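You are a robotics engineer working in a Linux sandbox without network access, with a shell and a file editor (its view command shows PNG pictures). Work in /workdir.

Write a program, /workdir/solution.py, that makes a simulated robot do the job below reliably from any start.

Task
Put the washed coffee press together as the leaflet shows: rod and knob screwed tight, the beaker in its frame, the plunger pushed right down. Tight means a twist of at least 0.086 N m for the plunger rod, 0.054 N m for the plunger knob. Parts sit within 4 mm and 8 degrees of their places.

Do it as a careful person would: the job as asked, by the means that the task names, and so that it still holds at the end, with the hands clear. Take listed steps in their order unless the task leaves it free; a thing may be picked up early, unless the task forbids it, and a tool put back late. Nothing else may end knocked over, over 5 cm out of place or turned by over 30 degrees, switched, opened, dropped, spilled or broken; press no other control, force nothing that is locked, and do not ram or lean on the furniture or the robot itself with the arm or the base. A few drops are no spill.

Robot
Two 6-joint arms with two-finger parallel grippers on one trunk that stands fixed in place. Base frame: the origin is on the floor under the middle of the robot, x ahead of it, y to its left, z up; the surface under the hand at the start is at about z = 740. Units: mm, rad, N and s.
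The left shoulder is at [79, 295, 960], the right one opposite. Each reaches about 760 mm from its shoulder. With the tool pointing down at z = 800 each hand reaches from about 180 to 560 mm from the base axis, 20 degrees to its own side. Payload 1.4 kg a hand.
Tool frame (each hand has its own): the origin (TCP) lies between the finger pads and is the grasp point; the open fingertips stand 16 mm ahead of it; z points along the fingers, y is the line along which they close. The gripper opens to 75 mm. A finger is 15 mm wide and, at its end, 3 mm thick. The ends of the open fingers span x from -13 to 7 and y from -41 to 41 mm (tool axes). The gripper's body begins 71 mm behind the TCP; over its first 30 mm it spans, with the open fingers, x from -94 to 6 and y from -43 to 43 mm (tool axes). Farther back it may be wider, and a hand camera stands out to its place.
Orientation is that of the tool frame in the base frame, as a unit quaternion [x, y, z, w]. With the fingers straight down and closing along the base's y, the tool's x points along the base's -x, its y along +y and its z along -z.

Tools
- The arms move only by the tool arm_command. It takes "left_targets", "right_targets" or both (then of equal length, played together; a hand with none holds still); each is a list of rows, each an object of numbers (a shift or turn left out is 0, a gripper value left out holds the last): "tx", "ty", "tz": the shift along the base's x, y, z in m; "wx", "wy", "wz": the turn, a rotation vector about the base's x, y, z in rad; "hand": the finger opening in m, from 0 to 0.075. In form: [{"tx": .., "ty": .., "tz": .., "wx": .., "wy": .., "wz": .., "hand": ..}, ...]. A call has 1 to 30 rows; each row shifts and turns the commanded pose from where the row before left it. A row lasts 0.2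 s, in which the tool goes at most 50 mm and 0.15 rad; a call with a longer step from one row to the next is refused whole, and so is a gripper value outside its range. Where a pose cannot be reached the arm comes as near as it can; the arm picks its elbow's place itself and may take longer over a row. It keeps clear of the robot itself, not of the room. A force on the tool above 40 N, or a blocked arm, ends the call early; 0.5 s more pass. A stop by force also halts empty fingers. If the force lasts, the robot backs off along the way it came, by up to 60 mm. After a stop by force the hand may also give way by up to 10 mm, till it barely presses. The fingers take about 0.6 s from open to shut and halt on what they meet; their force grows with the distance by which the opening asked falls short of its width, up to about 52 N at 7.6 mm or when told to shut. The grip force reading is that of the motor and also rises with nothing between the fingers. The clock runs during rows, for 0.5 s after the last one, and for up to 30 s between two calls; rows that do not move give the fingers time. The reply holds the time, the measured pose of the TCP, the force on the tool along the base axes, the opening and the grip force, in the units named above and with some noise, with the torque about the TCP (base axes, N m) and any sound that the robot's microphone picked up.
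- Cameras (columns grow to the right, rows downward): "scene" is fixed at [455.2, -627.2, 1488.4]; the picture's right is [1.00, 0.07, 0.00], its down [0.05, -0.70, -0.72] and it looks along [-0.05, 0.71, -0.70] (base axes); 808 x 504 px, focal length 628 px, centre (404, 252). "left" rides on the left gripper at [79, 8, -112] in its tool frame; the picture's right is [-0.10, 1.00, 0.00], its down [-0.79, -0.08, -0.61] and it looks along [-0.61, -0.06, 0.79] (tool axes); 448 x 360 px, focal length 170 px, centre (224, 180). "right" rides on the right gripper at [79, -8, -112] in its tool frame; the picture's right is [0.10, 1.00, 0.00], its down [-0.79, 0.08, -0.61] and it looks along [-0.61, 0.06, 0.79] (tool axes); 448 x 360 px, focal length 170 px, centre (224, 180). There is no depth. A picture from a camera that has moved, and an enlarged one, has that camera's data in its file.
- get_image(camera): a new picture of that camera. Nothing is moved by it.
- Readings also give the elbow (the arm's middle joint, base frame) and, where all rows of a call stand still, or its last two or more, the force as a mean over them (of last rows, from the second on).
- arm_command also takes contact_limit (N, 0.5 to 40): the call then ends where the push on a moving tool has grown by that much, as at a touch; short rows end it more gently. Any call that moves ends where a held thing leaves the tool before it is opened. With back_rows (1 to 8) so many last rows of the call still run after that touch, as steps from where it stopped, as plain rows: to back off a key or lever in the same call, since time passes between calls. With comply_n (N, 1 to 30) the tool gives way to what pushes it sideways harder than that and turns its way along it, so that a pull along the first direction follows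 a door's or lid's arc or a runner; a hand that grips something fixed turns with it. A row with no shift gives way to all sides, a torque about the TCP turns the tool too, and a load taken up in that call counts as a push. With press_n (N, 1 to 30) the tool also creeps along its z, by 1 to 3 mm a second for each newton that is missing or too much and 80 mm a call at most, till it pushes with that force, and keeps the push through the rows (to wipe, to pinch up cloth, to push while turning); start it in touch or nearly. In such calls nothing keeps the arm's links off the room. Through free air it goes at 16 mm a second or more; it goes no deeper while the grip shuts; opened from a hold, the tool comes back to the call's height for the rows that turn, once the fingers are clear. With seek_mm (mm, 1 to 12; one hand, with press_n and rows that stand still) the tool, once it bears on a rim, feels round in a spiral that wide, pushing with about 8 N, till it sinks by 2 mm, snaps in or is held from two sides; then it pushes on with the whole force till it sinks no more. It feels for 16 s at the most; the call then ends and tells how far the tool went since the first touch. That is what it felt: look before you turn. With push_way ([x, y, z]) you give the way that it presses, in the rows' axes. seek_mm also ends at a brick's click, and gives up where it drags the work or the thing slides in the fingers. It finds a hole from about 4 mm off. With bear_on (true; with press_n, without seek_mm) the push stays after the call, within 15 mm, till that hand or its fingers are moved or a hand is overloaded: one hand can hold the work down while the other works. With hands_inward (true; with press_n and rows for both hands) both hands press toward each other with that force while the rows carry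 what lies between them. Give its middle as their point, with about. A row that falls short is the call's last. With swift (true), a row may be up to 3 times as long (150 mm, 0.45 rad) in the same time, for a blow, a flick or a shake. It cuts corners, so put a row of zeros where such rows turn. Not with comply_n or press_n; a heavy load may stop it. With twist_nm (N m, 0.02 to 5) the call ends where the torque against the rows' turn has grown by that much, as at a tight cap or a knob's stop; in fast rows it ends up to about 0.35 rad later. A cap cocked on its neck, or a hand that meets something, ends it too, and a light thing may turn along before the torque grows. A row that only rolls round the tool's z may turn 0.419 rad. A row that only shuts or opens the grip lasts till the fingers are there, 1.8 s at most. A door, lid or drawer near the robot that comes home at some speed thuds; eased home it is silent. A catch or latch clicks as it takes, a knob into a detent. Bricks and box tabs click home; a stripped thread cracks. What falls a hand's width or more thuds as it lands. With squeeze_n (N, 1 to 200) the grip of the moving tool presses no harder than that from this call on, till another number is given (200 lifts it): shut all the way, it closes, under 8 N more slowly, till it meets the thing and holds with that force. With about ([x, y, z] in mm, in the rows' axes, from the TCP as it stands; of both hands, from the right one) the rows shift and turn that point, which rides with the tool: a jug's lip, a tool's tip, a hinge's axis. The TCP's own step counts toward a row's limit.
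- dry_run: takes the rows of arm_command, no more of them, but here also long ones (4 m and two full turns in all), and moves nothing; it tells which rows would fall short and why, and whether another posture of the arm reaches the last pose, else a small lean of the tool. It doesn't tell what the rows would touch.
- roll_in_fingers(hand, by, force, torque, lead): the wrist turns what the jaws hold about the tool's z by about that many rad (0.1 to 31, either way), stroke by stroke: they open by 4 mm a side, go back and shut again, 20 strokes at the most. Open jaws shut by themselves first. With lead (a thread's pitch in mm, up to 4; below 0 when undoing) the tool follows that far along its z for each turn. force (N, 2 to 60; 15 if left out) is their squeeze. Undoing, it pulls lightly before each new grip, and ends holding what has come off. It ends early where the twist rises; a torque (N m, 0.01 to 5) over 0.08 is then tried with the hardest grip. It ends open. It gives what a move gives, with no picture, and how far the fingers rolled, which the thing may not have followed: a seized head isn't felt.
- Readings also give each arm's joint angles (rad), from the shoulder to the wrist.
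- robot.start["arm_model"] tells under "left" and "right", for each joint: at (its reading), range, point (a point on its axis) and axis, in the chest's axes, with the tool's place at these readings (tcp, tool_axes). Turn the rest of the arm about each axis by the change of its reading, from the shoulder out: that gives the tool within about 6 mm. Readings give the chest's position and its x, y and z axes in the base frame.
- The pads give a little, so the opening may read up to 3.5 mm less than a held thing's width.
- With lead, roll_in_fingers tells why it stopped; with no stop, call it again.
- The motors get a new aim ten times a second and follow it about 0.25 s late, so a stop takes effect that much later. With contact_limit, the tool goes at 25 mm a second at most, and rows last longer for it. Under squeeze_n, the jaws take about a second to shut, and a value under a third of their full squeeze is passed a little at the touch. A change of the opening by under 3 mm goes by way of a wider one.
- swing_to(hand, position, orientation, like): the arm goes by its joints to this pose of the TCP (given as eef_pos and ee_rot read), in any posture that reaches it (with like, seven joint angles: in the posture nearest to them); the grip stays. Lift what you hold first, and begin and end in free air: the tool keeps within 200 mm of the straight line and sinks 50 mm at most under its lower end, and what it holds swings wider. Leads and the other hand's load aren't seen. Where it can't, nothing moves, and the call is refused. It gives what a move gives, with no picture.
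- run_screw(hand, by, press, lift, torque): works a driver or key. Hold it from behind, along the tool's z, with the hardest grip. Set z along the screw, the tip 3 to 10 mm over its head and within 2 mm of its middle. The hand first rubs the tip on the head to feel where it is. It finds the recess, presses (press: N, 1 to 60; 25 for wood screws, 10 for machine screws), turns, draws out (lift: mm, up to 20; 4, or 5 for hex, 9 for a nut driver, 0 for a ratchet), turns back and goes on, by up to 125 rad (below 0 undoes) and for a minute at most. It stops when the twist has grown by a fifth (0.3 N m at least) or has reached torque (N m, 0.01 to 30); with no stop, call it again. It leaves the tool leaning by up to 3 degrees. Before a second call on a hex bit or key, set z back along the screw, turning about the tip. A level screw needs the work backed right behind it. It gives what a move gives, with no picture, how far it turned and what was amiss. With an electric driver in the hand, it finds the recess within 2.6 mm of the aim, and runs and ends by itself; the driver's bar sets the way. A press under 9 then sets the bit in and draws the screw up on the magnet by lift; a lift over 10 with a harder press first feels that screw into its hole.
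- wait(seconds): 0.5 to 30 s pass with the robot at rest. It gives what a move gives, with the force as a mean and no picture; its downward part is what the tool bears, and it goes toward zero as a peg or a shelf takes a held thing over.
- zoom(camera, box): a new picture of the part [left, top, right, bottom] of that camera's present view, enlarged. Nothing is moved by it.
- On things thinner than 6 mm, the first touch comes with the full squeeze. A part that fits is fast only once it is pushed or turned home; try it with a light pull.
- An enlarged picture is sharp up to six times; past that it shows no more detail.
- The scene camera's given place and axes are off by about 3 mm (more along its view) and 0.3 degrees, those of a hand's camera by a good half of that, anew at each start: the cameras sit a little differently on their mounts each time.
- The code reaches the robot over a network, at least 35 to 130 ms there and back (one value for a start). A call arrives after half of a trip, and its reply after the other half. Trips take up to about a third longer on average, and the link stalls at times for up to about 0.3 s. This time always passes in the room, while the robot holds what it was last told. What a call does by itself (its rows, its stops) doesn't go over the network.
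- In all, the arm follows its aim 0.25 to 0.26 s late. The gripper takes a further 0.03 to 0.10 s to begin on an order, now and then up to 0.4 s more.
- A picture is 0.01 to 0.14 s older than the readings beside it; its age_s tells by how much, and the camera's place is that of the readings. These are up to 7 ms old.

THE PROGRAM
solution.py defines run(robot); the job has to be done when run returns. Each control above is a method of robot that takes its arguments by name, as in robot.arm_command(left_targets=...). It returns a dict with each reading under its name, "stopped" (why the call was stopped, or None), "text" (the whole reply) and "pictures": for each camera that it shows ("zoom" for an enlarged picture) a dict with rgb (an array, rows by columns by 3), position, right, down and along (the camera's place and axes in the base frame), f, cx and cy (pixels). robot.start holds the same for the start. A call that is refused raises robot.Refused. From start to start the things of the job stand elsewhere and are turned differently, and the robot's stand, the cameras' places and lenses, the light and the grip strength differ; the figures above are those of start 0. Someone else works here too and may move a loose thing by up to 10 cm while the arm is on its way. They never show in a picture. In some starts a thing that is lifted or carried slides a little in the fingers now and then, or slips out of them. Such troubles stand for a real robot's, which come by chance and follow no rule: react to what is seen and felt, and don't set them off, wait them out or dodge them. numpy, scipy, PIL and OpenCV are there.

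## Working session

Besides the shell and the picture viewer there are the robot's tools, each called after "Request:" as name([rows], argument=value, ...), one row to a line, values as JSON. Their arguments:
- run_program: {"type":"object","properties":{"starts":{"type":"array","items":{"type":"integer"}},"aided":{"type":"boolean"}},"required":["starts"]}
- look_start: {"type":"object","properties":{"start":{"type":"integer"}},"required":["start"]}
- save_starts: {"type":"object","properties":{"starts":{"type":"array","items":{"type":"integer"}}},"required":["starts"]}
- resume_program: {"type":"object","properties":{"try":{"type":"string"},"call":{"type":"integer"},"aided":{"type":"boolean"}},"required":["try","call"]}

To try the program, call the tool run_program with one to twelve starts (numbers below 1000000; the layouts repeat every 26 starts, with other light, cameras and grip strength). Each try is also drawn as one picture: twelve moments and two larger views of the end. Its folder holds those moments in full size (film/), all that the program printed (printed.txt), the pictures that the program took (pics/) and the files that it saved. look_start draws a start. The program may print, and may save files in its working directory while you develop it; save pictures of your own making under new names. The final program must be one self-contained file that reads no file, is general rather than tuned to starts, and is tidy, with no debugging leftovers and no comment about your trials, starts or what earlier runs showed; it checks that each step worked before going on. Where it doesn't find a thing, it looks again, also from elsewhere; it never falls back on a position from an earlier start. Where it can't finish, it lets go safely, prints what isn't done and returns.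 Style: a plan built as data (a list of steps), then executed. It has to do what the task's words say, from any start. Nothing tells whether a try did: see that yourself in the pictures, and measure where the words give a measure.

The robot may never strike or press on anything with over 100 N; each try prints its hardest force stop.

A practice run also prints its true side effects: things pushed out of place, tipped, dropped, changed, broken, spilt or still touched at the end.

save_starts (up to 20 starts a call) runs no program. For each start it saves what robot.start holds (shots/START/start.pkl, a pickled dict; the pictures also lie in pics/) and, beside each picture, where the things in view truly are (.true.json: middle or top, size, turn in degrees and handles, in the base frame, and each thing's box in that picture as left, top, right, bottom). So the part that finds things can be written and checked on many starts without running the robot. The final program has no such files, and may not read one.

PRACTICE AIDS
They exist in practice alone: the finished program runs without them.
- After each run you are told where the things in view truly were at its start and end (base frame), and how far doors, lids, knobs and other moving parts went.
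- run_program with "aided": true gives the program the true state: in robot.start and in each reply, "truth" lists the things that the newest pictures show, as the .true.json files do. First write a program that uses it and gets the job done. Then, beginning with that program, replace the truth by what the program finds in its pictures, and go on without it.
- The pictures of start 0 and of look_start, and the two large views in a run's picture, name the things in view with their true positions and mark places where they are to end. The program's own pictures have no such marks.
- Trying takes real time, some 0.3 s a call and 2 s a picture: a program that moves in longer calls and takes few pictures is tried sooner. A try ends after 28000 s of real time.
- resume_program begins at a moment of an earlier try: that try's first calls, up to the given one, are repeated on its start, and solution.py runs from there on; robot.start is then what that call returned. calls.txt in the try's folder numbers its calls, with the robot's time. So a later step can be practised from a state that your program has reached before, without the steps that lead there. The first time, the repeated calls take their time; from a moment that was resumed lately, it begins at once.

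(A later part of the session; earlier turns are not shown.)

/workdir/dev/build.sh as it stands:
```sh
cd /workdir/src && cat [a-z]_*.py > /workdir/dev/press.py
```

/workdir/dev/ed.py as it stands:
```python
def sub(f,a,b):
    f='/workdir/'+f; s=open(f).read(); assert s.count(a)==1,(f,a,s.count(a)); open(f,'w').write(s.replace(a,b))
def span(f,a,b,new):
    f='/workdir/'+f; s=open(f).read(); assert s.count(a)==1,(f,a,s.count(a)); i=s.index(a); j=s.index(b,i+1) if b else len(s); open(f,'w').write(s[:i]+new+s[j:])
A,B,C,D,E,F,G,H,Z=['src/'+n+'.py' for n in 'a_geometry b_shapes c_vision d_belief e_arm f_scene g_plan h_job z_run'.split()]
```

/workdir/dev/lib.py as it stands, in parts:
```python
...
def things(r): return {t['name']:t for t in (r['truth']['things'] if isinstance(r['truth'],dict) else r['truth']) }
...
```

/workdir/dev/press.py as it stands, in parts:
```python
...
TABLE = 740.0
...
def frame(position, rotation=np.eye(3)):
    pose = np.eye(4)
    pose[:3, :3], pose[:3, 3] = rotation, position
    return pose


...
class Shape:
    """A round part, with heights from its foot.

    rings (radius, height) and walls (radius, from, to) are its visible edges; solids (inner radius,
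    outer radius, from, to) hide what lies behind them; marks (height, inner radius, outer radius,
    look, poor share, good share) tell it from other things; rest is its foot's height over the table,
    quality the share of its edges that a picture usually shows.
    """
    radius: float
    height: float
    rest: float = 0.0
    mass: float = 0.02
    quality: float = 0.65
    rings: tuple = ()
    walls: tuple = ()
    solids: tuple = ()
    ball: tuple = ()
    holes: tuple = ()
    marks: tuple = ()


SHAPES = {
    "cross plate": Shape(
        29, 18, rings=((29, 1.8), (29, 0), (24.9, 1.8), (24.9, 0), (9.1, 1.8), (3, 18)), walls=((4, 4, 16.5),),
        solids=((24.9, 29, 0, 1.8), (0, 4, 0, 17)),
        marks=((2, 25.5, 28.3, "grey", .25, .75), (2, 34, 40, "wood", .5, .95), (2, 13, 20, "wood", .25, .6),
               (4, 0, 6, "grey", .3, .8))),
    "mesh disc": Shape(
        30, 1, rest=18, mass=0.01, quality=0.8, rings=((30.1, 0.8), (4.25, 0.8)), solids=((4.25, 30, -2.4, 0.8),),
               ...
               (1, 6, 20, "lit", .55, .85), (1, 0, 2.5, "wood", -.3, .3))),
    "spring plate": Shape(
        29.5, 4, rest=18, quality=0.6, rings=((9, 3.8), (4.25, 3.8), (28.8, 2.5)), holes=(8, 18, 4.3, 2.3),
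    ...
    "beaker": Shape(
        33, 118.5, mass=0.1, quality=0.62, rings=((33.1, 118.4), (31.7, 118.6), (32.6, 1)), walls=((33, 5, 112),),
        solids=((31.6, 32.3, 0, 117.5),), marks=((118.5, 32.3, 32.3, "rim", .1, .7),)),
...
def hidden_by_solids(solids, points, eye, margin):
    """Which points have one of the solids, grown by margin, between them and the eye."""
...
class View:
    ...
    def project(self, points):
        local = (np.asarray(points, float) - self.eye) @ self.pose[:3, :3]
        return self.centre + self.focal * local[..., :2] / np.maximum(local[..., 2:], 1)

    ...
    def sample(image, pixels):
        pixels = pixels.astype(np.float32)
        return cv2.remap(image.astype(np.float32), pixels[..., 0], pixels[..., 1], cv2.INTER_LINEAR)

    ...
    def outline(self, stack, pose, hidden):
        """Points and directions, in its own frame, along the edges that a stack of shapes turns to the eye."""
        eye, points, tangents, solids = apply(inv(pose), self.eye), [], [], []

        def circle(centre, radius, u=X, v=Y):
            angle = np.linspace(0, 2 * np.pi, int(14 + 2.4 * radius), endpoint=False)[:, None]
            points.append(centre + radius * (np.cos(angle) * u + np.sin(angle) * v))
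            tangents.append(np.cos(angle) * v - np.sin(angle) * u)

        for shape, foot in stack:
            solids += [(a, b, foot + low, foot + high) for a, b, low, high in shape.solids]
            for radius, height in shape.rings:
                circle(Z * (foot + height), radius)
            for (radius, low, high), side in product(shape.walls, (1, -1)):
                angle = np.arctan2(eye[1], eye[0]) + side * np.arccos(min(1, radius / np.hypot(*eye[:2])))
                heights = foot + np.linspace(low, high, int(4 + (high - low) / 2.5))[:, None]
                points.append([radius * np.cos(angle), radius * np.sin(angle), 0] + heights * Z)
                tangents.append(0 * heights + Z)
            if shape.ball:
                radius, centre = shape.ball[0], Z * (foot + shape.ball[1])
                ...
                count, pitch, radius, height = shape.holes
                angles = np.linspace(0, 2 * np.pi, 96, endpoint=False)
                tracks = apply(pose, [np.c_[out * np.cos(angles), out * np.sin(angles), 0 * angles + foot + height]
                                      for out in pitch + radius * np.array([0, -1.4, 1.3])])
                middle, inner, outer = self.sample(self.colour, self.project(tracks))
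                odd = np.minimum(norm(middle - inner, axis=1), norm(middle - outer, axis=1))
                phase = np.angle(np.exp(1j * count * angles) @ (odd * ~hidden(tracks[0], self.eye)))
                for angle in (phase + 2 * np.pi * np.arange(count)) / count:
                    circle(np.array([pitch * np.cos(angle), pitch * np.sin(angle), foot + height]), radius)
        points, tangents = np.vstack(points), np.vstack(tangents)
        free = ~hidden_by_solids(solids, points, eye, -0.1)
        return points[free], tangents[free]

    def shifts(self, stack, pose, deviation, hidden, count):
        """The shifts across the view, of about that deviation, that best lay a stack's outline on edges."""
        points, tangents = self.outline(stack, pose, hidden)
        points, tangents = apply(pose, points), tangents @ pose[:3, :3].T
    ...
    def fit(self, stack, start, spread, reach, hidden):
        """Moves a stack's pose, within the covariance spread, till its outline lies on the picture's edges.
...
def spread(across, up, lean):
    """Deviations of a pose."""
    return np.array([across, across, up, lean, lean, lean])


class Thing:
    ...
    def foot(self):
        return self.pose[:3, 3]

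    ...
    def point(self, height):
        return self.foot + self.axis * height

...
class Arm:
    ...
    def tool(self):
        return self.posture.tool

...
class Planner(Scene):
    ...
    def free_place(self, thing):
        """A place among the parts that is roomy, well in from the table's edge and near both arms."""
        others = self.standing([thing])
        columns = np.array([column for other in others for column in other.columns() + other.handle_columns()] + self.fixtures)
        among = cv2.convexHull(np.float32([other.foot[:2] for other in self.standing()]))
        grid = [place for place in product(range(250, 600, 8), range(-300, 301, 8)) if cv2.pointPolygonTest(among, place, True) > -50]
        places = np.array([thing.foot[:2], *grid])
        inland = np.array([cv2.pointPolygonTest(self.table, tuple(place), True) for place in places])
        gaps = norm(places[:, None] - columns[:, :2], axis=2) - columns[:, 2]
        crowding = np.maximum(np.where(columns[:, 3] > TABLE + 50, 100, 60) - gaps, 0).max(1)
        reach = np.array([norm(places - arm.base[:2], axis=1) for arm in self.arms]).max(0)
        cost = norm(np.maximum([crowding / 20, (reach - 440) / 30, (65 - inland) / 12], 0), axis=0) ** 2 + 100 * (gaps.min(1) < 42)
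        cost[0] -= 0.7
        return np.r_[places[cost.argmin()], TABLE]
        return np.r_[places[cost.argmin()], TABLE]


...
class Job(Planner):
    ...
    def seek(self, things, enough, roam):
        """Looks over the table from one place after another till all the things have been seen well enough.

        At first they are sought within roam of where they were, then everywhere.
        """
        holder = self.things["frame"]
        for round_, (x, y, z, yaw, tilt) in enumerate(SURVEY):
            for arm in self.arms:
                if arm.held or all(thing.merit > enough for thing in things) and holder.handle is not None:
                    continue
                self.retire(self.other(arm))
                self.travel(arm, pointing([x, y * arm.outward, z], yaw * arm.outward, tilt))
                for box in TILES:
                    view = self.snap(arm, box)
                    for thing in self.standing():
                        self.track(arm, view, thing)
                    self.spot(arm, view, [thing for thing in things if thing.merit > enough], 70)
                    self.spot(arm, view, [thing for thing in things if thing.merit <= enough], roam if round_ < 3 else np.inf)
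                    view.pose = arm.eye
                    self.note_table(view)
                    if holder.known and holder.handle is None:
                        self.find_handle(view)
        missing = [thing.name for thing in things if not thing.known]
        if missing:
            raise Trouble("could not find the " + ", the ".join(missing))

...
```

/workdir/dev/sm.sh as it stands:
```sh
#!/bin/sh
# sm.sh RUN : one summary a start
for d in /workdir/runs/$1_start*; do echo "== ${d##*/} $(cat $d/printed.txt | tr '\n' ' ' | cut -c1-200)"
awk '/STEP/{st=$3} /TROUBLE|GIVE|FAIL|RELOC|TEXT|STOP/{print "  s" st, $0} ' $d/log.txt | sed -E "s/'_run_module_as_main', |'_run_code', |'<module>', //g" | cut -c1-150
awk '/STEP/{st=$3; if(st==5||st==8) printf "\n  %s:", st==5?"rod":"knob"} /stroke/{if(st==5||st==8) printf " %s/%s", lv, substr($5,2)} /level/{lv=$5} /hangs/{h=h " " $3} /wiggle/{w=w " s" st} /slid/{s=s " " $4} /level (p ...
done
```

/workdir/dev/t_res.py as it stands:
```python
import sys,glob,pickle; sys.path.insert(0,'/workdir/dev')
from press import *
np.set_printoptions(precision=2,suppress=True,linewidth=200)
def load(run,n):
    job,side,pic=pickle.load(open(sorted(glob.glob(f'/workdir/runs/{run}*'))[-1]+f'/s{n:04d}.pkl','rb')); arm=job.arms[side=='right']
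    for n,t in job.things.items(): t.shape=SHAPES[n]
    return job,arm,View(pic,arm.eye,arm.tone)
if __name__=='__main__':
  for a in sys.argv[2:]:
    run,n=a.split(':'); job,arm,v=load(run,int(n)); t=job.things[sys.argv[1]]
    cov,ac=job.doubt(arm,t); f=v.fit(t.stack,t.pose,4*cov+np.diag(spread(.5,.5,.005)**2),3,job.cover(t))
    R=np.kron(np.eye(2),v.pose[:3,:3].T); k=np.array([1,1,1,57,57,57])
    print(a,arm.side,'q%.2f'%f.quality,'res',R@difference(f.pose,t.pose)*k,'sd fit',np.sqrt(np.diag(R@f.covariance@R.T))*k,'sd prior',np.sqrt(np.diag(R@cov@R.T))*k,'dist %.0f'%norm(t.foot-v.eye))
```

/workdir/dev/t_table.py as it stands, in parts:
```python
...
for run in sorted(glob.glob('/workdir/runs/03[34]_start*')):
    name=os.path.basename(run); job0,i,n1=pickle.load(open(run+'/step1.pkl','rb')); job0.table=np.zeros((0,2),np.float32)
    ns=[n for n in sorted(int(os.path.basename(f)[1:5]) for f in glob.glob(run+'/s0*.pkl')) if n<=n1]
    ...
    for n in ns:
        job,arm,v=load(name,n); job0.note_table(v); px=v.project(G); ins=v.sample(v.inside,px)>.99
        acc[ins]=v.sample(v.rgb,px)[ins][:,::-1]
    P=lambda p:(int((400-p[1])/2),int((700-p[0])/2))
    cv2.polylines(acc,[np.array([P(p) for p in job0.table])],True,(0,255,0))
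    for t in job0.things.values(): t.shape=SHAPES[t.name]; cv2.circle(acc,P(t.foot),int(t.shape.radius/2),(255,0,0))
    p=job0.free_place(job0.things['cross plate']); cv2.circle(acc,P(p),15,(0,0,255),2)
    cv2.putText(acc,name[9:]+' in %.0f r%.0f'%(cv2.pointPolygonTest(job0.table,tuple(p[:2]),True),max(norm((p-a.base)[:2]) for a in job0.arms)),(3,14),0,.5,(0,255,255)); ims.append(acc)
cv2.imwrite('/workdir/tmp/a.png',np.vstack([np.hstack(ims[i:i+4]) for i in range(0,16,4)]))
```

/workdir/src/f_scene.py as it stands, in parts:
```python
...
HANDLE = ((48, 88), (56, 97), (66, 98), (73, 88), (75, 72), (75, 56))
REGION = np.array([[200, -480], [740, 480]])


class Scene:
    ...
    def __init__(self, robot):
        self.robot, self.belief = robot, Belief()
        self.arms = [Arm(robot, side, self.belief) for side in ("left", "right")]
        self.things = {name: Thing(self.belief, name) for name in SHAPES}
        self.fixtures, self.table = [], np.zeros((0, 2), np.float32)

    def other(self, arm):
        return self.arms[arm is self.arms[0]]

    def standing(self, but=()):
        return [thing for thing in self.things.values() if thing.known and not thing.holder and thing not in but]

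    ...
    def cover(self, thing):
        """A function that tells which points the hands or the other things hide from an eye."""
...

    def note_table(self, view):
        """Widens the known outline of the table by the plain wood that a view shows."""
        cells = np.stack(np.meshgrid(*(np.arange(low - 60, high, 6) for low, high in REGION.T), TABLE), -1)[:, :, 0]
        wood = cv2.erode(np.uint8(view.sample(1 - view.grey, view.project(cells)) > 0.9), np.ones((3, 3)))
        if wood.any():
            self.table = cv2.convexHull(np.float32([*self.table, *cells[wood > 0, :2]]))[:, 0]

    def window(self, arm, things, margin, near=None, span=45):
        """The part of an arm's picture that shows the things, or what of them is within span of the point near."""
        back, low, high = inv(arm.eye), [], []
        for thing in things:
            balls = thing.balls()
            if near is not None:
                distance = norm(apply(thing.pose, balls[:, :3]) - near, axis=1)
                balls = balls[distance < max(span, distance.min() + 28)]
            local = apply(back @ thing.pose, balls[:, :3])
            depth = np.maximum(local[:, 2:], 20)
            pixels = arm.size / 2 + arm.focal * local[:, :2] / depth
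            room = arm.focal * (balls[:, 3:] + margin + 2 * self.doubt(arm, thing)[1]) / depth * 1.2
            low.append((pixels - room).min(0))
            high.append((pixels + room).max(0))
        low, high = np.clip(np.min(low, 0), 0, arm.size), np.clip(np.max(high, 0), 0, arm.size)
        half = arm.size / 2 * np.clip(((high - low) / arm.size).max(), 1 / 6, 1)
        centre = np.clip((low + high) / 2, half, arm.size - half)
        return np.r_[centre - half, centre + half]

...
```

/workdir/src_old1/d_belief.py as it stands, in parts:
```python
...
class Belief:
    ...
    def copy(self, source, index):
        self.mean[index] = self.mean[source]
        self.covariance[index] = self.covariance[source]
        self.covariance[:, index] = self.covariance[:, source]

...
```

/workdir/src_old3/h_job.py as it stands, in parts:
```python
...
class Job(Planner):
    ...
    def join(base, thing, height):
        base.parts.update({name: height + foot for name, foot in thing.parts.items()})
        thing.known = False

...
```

View /workdir/tmp/a.png

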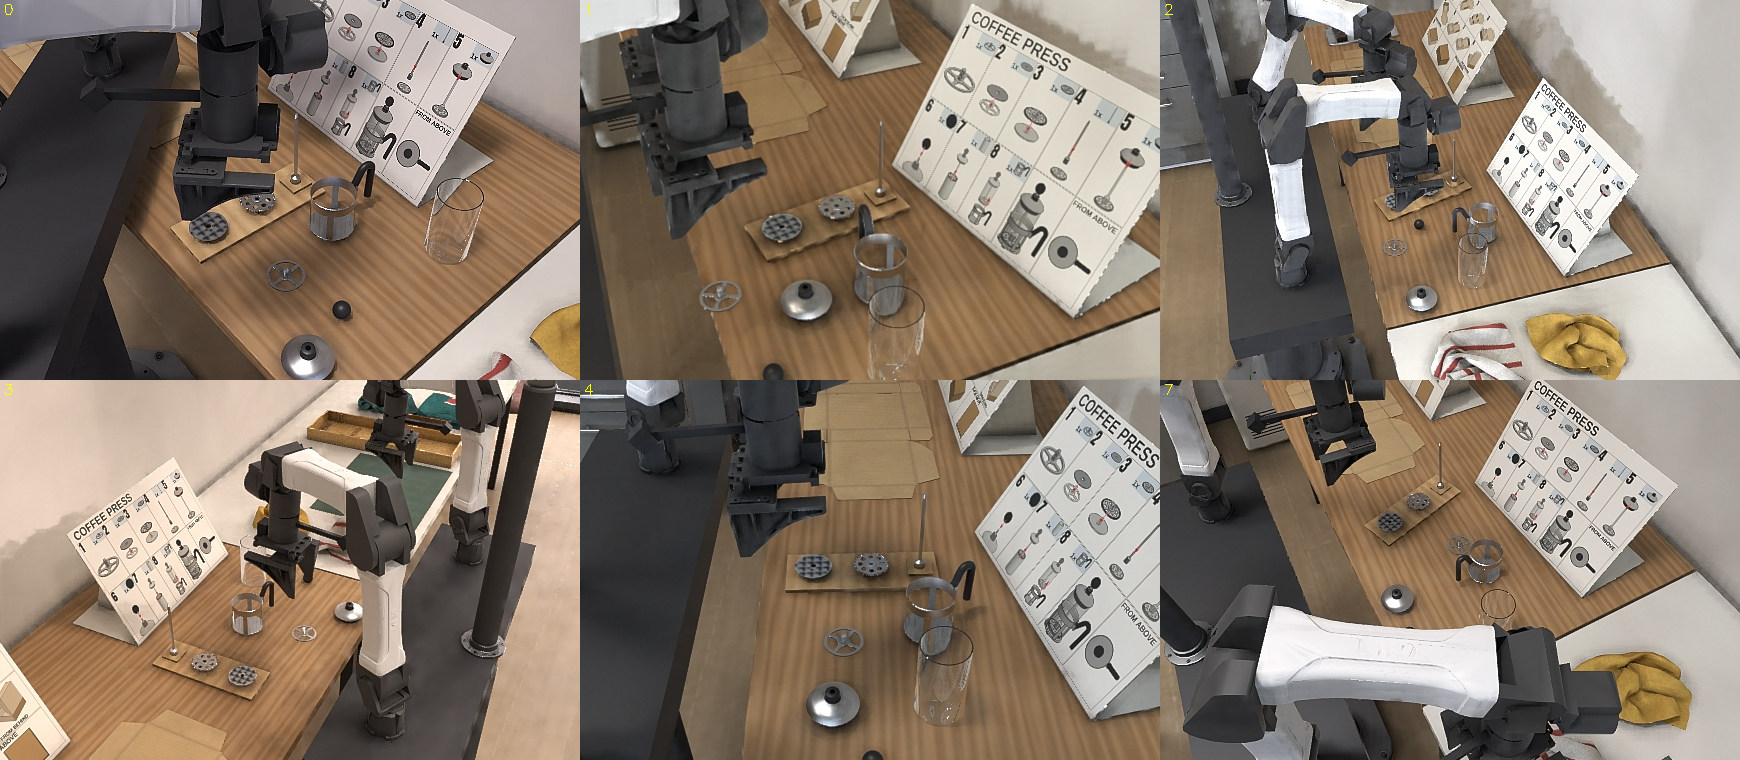

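```bash
cd /workdir/dev; sed -i '208d' ../src/g_plan.py; tail -4 ../src/g_plan.py; sh build.sh; sed -i "s/job0.table=np.zeros((0,2),np.float32)/job0.table=np.zeros((0,2),np.float32); job0.seek=lambda *a:None; job0.survey()/" t_table.py; python3 t_table.py && echo ok
```

```text
        cost[0] -= 0.7
        return np.r_[places[cost.argmin()], TABLE]


ok
```

View /workdir/tmp/a.png

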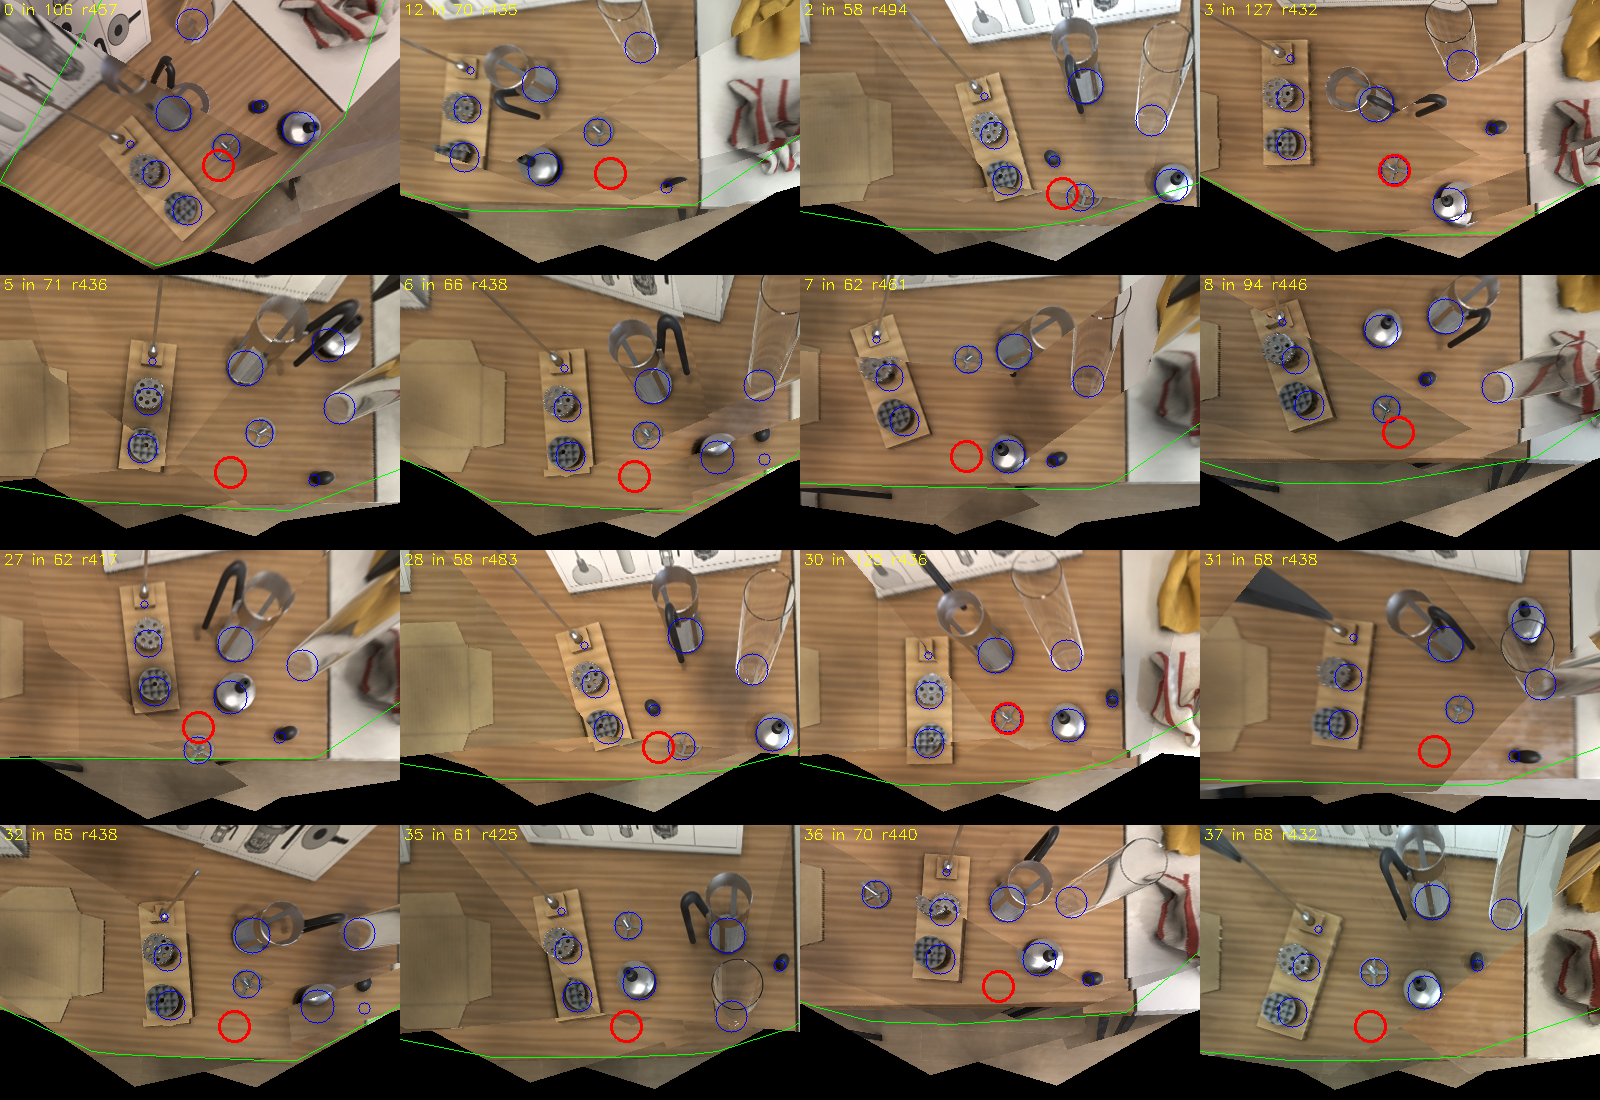

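```bash
cd /workdir/dev; python3 - <<'E'
from ed import *
sub(F,'''        self.fixtures, self.table = [], np.zeros((0, 2), np.float32)
''','''        self.fixtures, self.wood = [], np.zeros(CELLS.shape[:2])
''')
sub(F,'''REGION = np.array([[200, -480], [740, 480]])
''','''REGION = np.array([[200, -480], [740, 480]])
CELLS = np.moveaxis(np.mgrid[140:740:6, -480:480:6, TABLE:TABLE + 1][..., 0], 0, -1)
''')
span(F,'    def note_table','    def window(self','''    def note_wood(self, view):
        """Lets a view vote for the cells of the table's plane that it shows as wood, and against the others."""
        pixels = view.project(CELLS)
        self.wood += (view.sample(view.inside, pixels) > 0.99) * np.where(view.sample(view.grey, pixels) < 0.1, 1, -3)

    def table(self):
        """The outline of as much of the table as has been seen."""
        return cv2.convexHull(np.float32(CELLS[cv2.erode(np.uint8(self.wood > 0), np.ones((3, 3))) > 0, :2]))

''')
sub(H,'self.note_table(view)','self.note_wood(view)')
sub(G,'''        among = cv2.convexHull(np.float32([other.foot[:2] for other in self.standing()]))
''','''        table, among = self.table(), cv2.convexHull(np.float32([other.foot[:2] for other in self.standing()]))
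''')
sub(G,'pointPolygonTest(self.table,','pointPolygonTest(table,')
E
sh build.sh; sed -i "s/job0.table=np.zeros((0,2),np.float32)/job0.wood=np.zeros(CELLS.shape[:2])/; s/note_table/note_wood/; s/in job0.table\]/in job0.table()[:,0]]/; s/Test(job0.table,/Test(job0.table(),/" t_table.py; python3 t_table.py && echo ok
```

```text
ok
```

View /workdir/tmp/a.png

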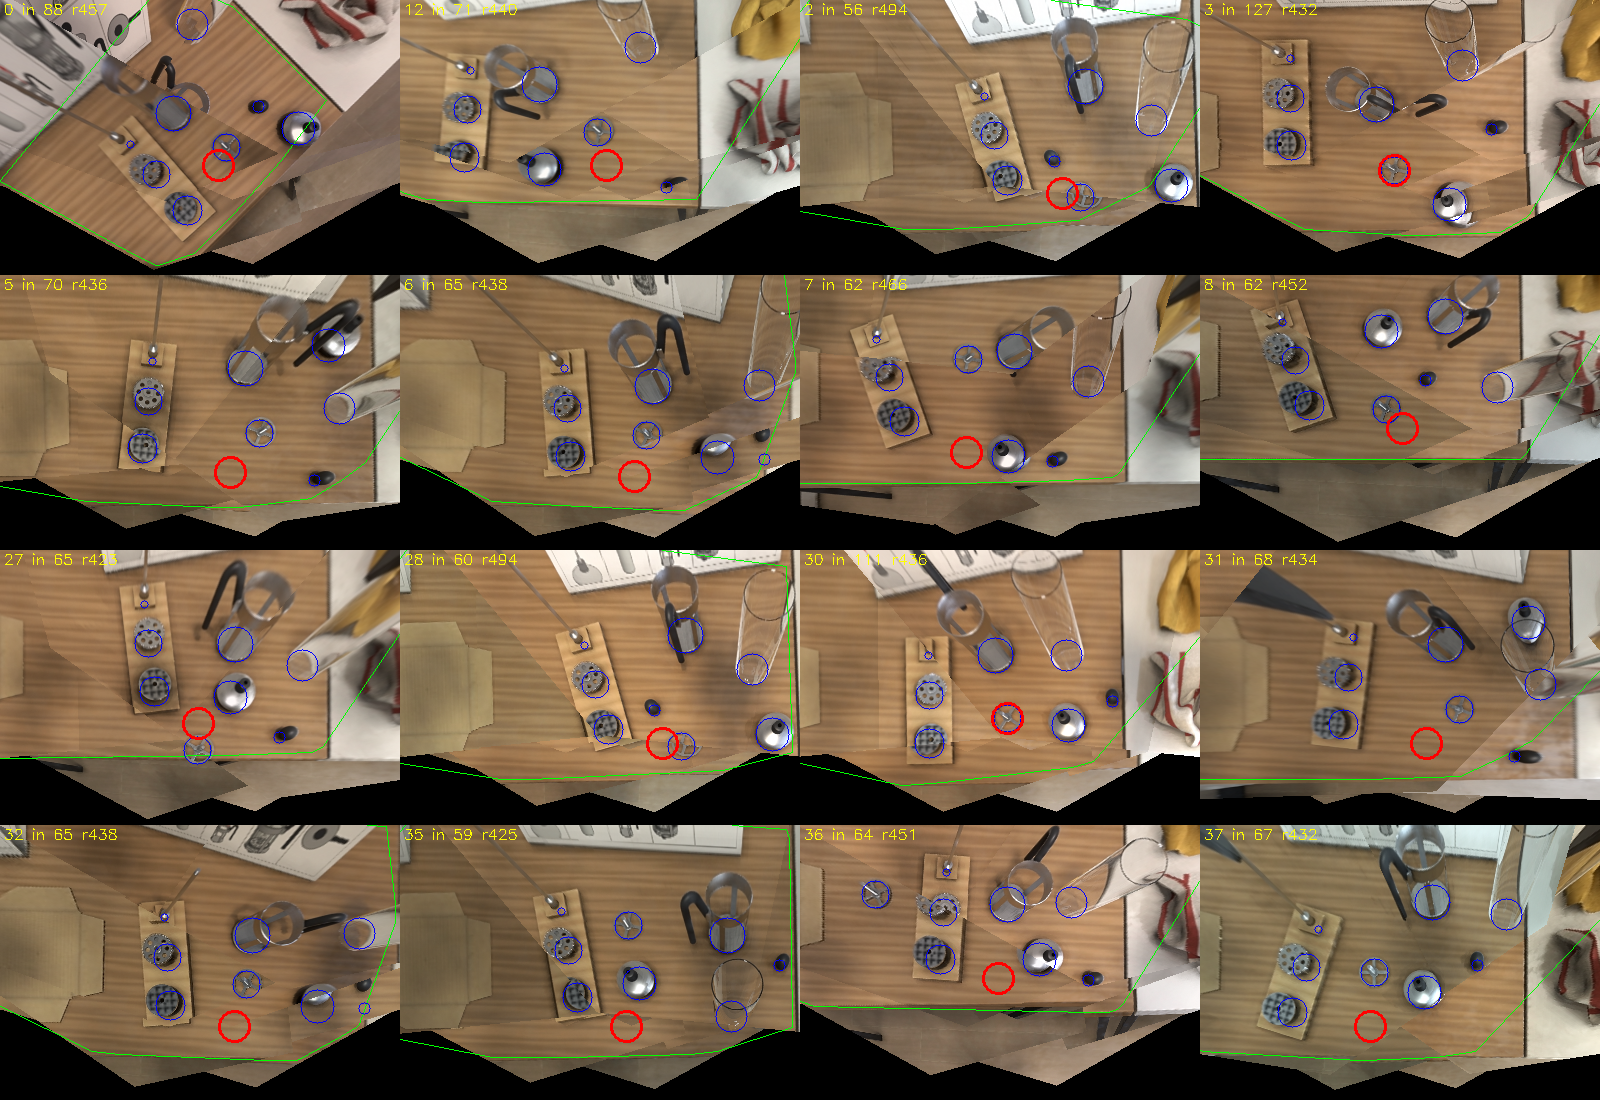

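```bash
cd /workdir/dev; python3 - <<'E'
from t_res import *
import os
np.set_printoptions(precision=0)
for run in sorted(glob.glob('/workdir/runs/03[34]_start*')):
    ps=[]
    for i in range(2,10):
        if os.path.exists(run+f'/step{i}.pkl'): ps.append(pickle.load(open(run+f'/step{i}.pkl','rb'))[0].things['cross plate'].foot[:2])
    print(os.path.basename(run),ps[0],' '.join(str((p-ps[0]).round().astype(int)) for p in ps[2:]))
E
grep -h "level rod" /workdir/runs/034_start31*/log.txt | awk '{printf "%s %s%s | ", $5,$6,$7 $8}'; echo; /workdir/dev/sm.sh 033 | grep -E 'rod:|knob:' | cut -c1-250
```

```text
033_start0 [371. -36.] [-8 -2] [-12   6] [-23   8] [-23   6] [-26   0] [-27  -4]
033_start12 [316. -53.] [-6  6] [-4 11] [-3 17] [ 0 20] [-2 25] [-8 24]
033_start2 [ 290. -115.] [-8 -4] [-7 -1] [-19   2] [-20   0] [-26  -5] [-19 -10]
033_start3 [359.  11.] [-6  3] [-14  10] [ 8 10] [12 11] [9 5] [17 -1]
033_start5 [297. -67.] [-6  1] [-10   5] [-8  4] [-8  3] [-11   0] [-8  4]
033_start6 [315. -60.] [-5 -1] [-5  9] [-16   8] [-15  10] [-22   1] [-10  -6]
033_start7 [346.  68.] [-7  3] [-10   5] [-15  -3] [-15  -4] [-23  -2] [-23  -7]
033_start8 [413.  13.] [-7  4] [-13   3] [-12   5] [-10   4] [-16   7] [-15   6]
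034_start27 [299.   4.] [-7  7] [-15  14]
034_start28 [ 291. -123.] [-11  -7] [-11  -6] [-32  12] [-35   9] [-38   3] [-52  37]
034_start30 [363. -14.] [-8  3] [-14   4] [-17  -3] [-16  -5] [-19 -11] [-3 -8]
034_start31 [299. -66.] [-4  6] [-5 12] [ -4 -30] [ -5 -29] [ -8 -39] [  8 -35]
034_start32 [316. -58.] [-8 -4] [-5 -1] [-20   3] [-18  -1] [-27  -5] [-19 -14]
034_start35 [ 315. -116.] [-11  -8] [-14  -9] [-18  15] [-17  15] [-24   9] [-17   6]
034_start36 [395.   2.] [-2  7] [-13   8] [20 13] [21 14] [15  7] [18  3]
034_start37 [330.  46.] [-7  3] [-10   3] [-2  2] [ 0 -2] [ 1 -6] [15 -9]
12.7 [293.-55.2] | 13.1 [291.8-55.9] | 13.1 [291.4-55.9] | 12.7 [291.3-56.8] | 12.3 [290.9-56.4] | 11.4 [291.1-56.8] | 10.8 [290.8-57.2] | 10.2 [290.-56.9] | 9.7 [289.5-56.4] | 9.2 [288.7-56.4] | 8.8 [288.3-56.3] | 8.3 [287.1-56.2] | 7.8 [286.7-56.4] | 7.7 [288.5-62.1] | 7.6 [288.-65.2] | 6.5 [289.-70.1] | 7.2 [290.4-75.3] | 7.4 [291.6-78.] | 6.5 [294.3-84.] | 7.1 [295.2-89.6] | 7.3 [296.3-92.5] | 6.8 [295.7-96.6] | 
  rod: 12.8/.07 12.9/.07 12.7/.07 12.2/.07 11.8/.09 11.3/.07 10.8/.08 10.3/.08 9.7/.06 9.1/.09 8.4/.07 8.0/.20
  knob: 151.1/.08 150.6/.10 150.3/.13 150.0/.08 149.8/.05 149.4/.09 149.0/.05 148.6/.07 148.2/.08 147.8/.07 147.5/.09 147.1/.24
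  rod: 13.5/.10 13.6/.11 13.3/.12 12.9/.12 12.4/.09 11.8/.07 11.3/.07 10.9/.06 10.2/.11 9.8/.09 9.0/.11 8.4/.27
  knob: 151.3/.10 150.9/.09 150.5/.10 150.3/.08 150.0/.08 149.6/.09 149.3/.08 149.0/.11 148.5/.10 148.2/.09 147.9/.10 147.6/.20
  rod: 12.9/.06 12.5/.05 11.9/.07 11.6/.06 11.0/.10 10.7/.06 10.2/.08 9.7/.06 9.2/.04 8.8/.06 8.2/.06 7.7/.18
  knob: 151.1/.04 150.8/.07 150.6/.04 150.3/.06 150.0/.07 149.8/.08 149.4/.05 149.1/.06 148.6/.07 148.2/.08 148.0/.06 147.6/.07 147.3/.18
  rod: 12.8/.11 12.3/.07 11.8/.05 11.3/.09 10.7/.04 10.2/.08 9.7/.07 9.1/.04 8.6/.07 8.0/.07 7.4/.02 6.9/.18 6.4/.18 6.9/.13 6.6/.14 6.7/.21
  knob: 151.1/.04 150.6/.04 150.3/.06 150.1/.05 149.6/.02 149.1/.06 148.8/.06 148.4/.06 148.0/.07 147.6/.02 147.3/.07 146.8/.20
  rod: 13.3/.10 13.3/.04 13.0/.10 12.7/.09 12.2/.08 11.7/.08 11.3/.07 10.8/.10 10.3/.10 9.8/.06 9.3/.08 8.6/.23 8.0/.21
  knob: 151.3/.04 151.0/.06 150.9/.06 150.6/0.01 150.3/.05 149.8/.04 149.4/.04 149.1/.05 148.8/.07 148.4/.06 148.2/.07 147.8/.16
  rod: 13.4/.07 13.4/.07 13.2/.06 12.8/.06 12.3/.11 11.9/.07 11.3/.08 10.8/.08 10.2/.08 9.8/.09 9.0/.12 8.5/.27
  knob: 151.5/.10 151.1/.11 150.8/.11 150.6/.10 150.3/.11 150.1/.12 149.6/.08 149.3/.10 149.1/.08 148.7/.11 148.2/.11 147.8/.22
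  rod: 12.6/.07 12.5/.08 12.5/.07 12.3/.08 12.1/.08 11.0/.02 10.8/.06 10.0/.06 9.8/.05 9.3/.07 9.3/.09 8.5/.25 7.9/.23
  knob: 151.6/.09 151.6/.07 151.1/.04 150.6/.06 150.3/.05 150.0/.05 149.6/.05 149.3/.07 148.8/.06 148.4/.05 147.9/.06 147.6/.19
  rod: 13.7/.10 13.6/.12 13.3/.08 12.8/.08 12.3/.07 11.8/.09 11.3/.13 10.8/.08 10.3/.13 9.8/.14 9.3/.10 8.6/.23 8.0/.26
  knob: 151.5/.07 151.2/.09 151.0/.07 150.6/.08 150.4/.09 149.9/.08 149.5/.07 149.1/.07 148.8/.09 148.5/.10 148.1/.12 147.6/.24
```

```bash
cd /workdir/dev; python3 - <<'E'
from t_res import *
ims=[]
def test(name,n):
    job,arm,v=load(name,n); t=next(a.held for a in job.arms if a.held)
    px=v.project(t.point(6)); s=v.focal/norm(t.point(6)-v.eye); h=int(52*s)
    M=np.array([[224/h,0,224-px[0]*224/h],[0,224/h,150-px[1]*224/h]])
    im=cv2.warpAffine(v.rgb,M,(448,300),flags=cv2.INTER_CUBIC)
    if arm is t.holder: im=im[::-1,::-1].copy()
    else: im=im[::-1,::-1].copy()
    cv2.putText(im,f'{name[4:]} {n} {"own" if arm is t.holder else "watch"}',(3,14),0,.5,(255,255,0)); ims.append(im[...,::-1])
for a in [('034_start36',506),('034_start36',510),('034_start36',513),('034_start36',514),('034_start28',602),('034_start28',606),('034_start28',609),('034_start28',610),('034_start32',584),('034_start32',588),('034_start30',492),('034_start30',496)]:
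    try: test(*a)
    except Exception as e: print(a,e); ims.append(np.zeros((300,448,3),np.uint8))
cv2.imwrite('/workdir/tmp/a.png',np.vstack([np.hstack(ims[i:i+4]) for i in range(0,12,4)]))
E
```

```text
(no output)
```

View /workdir/tmp/a.png

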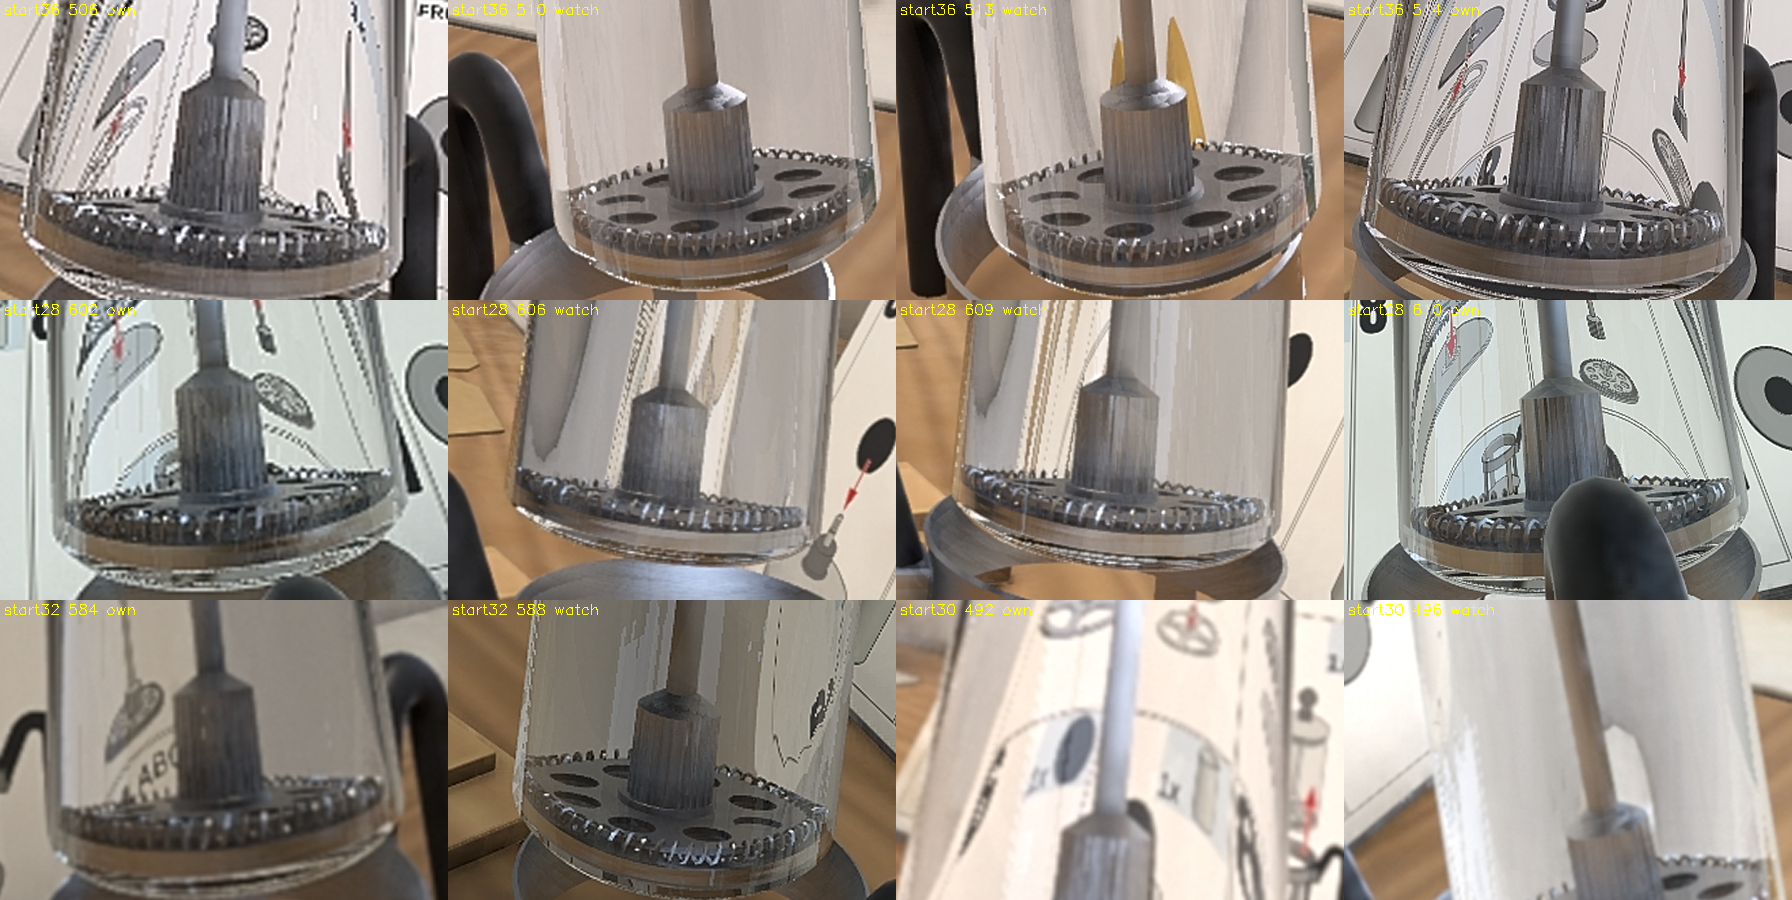

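```bash
cd /workdir/dev; python3 - <<'E'
from ed import *
sub(B,'''    quality: float = 0.65
''','''    quality: float = 0.65
    clear: bool = False
''')
sub(B,'''    quality the share of its edges that a picture usually shows.
''','''    quality the share of its edges that a picture usually shows. What is inside a clear part shows through it.
''')
sub(B,'mass=0.1, quality=0.62, rings','mass=0.1, quality=0.62, clear=True, rings')
sub(C,'''        for shape, foot in stack:
            solids += [(a, b, foot + low, foot + high) for a, b, low, high in shape.solids]
''','''        for shape, foot in sorted(stack, key=lambda entry: not entry[0].clear):
            own = [(a, b, foot + low, foot + high) for a, b, low, high in shape.solids]
''')
sub(C,'''                    circle(np.array([pitch * np.cos(angle), pitch * np.sin(angle), foot + height]), radius)
        points, tangents = np.vstack(points), np.vstack(tangents)
''','''                    circle(np.array([pitch * np.cos(angle), pitch * np.sin(angle), foot + height]), radius)
            if shape.clear:
                free = ~hidden_by_solids(own, np.vstack(points), eye, -0.1)
                points, tangents = [np.vstack(points)[free]], [np.vstack(tangents)[free]]
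            else:
                solids += own
        points, tangents = np.vstack(points), np.vstack(tangents)
''')
E
sh build.sh
cat > t_glass.py <<'E'
from t_res import *
import re,os,dataclasses
def firsts(run):
    L=open(run+'/log.txt').read(); L=L[L.find('STEP 10'):]; out={}
    for n in sorted(set(map(int,re.findall(r'\[(\d+)\] +[lr] beaker',L)))):
        job,arm,v=load(os.path.basename(run),n); t=job.things['beaker']
        k='stand' if not t.holder else 'own' if t.holder is arm else 'watch'
        out.setdefault(k,(n,job,arm,v))
        if 'watch' in out: break
    return out
VAR={'rod':{}, 'rod+cross':{'cross plate':3},'all':{'cross plate':3,'mesh disc':5.1,'spring plate':6.2}}
ims=[]
if __name__=='__main__':
  for run in sorted(glob.glob('/workdir/runs/03[34]_start*')):
    o=firsts(run)
    if 'watch' not in o: continue
    line=os.path.basename(run)[9:].ljust(3)
    t0=o['own'][1].things['beaker']; local=t0.local
    for name,extra in [('old',None),*VAR.items()]:
        line+=' || '+name
        for k in ('stand','own','watch'):
            n,job,arm,v=o[k]; t=job.things['beaker']; parts=dict(t.parts)
            stack=[(dataclasses.replace(SHAPES[p],clear=False) if extra is None else SHAPES[p],f) for p,f in {**parts,**(extra or {})}.items()]
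            pose=t.holder.tool@local if t.holder else t.pose
            cov=np.diag(spread(4,6,.04)**2); hid=job.cover(t)
            fs=[v.fit(stack,frame(s)@pose,cov,1.4,hid) for s in v.shifts(stack,pose,10,hid,2)]+[v.fit(stack,pose,cov,3,hid)]
            f=max(filter(None,fs),key=lambda f:f.quality)
            line+=' %5.1f/%.2f'%((f.pose[:3,3]-pose[:3,3])[2],f.quality)
            if name==sys.argv[1] and k!='stand' and run[-11:-8]=='034':
                im=v.rgb.copy()
                for u,w in zip(v.project(f.points),f.weights): cv2.circle(im,tuple(np.round(u*4).astype(int).tolist()),4,(0,255,0) if w>.4 else (255,0,0),-1,cv2.LINE_AA,2)
                ims.append(im[::-1,::-1,::-1])
    print(line)
  cv2.imwrite('/workdir/tmp/a.png',np.vstack([np.hstack(ims[i:i+4]) for i in range(0,12,4)]))
E
python3 t_glass.py all
```

```text
0   || old  -4.4/0.52   0.2/0.55  -5.7/0.59 || rod  -4.4/0.42  -1.4/0.37   1.3/0.40 || rod+cross  -4.3/0.32  -2.1/0.29 -11.4/0.25 || all  -4.3/0.30  -1.3/0.27 -10.8/0.24
12  || old  -1.2/0.40   3.2/0.44  -6.3/0.59 || rod  -4.7/0.37  -0.3/0.37  -6.5/0.37 || rod+cross  -3.8/0.27 -11.4/0.31 -12.1/0.26 || all  -1.1/0.24 -13.8/0.31 -11.9/0.26
2   || old   3.2/0.51   2.0/0.58  -3.8/0.52 || rod   1.0/0.42  -1.4/0.41  -5.4/0.40 || rod+cross   1.0/0.34  -5.4/0.31  -9.5/0.26 || all   1.1/0.32  -9.9/0.31 -17.2/0.24
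3   || old  -1.1/0.53   0.4/0.57  -0.1/0.54 || rod  -1.1/0.41  -0.6/0.38  -0.0/0.34 || rod+cross  -0.4/0.34  -1.8/0.30  -1.6/0.23 || all  -2.3/0.34  -2.2/0.29  -8.1/0.22
5   || old   1.9/0.51  -0.1/0.52   3.3/0.61 || rod  -0.2/0.39  -1.0/0.40  -1.6/0.38 || rod+cross  -0.7/0.31  -1.0/0.34  -9.4/0.29 || all  -4.1/0.30  -3.1/0.30  -8.1/0.27
6   || old  -6.6/0.54  -1.6/0.53  -3.7/0.65 || rod  -6.6/0.46  -2.3/0.41  -3.8/0.39 || rod+cross  -5.9/0.34  -2.6/0.36  -9.7/0.24 || all  -6.6/0.34  -2.3/0.34  -2.6/0.24
7   || old  -2.9/0.54  -0.3/0.58   0.7/0.58 || rod  -3.1/0.45   1.6/0.37   0.1/0.39 || rod+cross  -1.2/0.34  -1.1/0.29  -5.7/0.25 || all  -3.2/0.34  -9.5/0.30  -6.6/0.24
8   || old   1.0/0.50   0.5/0.59   4.3/0.63 || rod   3.4/0.34  -0.2/0.42  -0.5/0.40 || rod+cross  -1.3/0.31  -0.1/0.33  -7.4/0.28 || all  -1.0/0.27  -0.5/0.34  -6.2/0.28
28  || old  -3.5/0.49   2.4/0.62  -4.4/0.55 || rod  -4.9/0.45  -1.7/0.40  -4.5/0.36 || rod+cross  -3.3/0.33  -1.8/0.33  -8.8/0.26 || all  -3.3/0.30  -1.4/0.31 -11.1/0.25
30  || old  -4.4/0.56   2.9/0.41 -21.6/0.40 || rod  -4.4/0.42 -13.1/0.30 -28.0/0.30 || rod+cross  -3.5/0.36 -17.2/0.24 -30.0/0.19 || all -14.9/0.29  -0.8/0.23 -26.2/0.19
31  || old  -1.1/0.49  -2.3/0.49  -2.7/0.56 || rod  -1.2/0.35  -0.1/0.36   3.5/0.36 || rod+cross  -3.6/0.27  -0.3/0.29  -3.4/0.25 || all  -1.2/0.27  -2.6/0.28  -8.2/0.22
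32  || old  -7.2/0.50  -0.2/0.58  -5.4/0.58 || rod  -5.8/0.35  -4.7/0.40  -5.5/0.36 || rod+cross  -9.2/0.31  -5.8/0.31 -12.1/0.22 || all  -9.0/0.27  -3.5/0.31 -11.9/0.21
35  || old   1.9/0.46   0.9/0.50   1.9/0.55 || rod   1.9/0.34   0.1/0.32   1.7/0.39 || rod+cross  -2.1/0.27  -0.6/0.28   1.2/0.30 || all  -1.7/0.28  -2.6/0.29  -9.2/0.23
36  || old   0.1/0.42  -1.2/0.52  -6.0/0.58 || rod  -1.1/0.30  -9.8/0.34  -5.9/0.39 || rod+cross  -1.6/0.29  -9.9/0.31 -12.2/0.25 || all  -1.6/0.26 -15.7/0.29 -13.0/0.25
37  || old  -3.2/0.47   1.6/0.57  -3.5/0.51 || rod  -5.1/0.37  -4.5/0.34  -3.8/0.35 || rod+cross -10.2/0.30 -11.2/0.32  -9.4/0.24 || all -17.2/0.27 -11.9/0.32  -9.0/0.22
```

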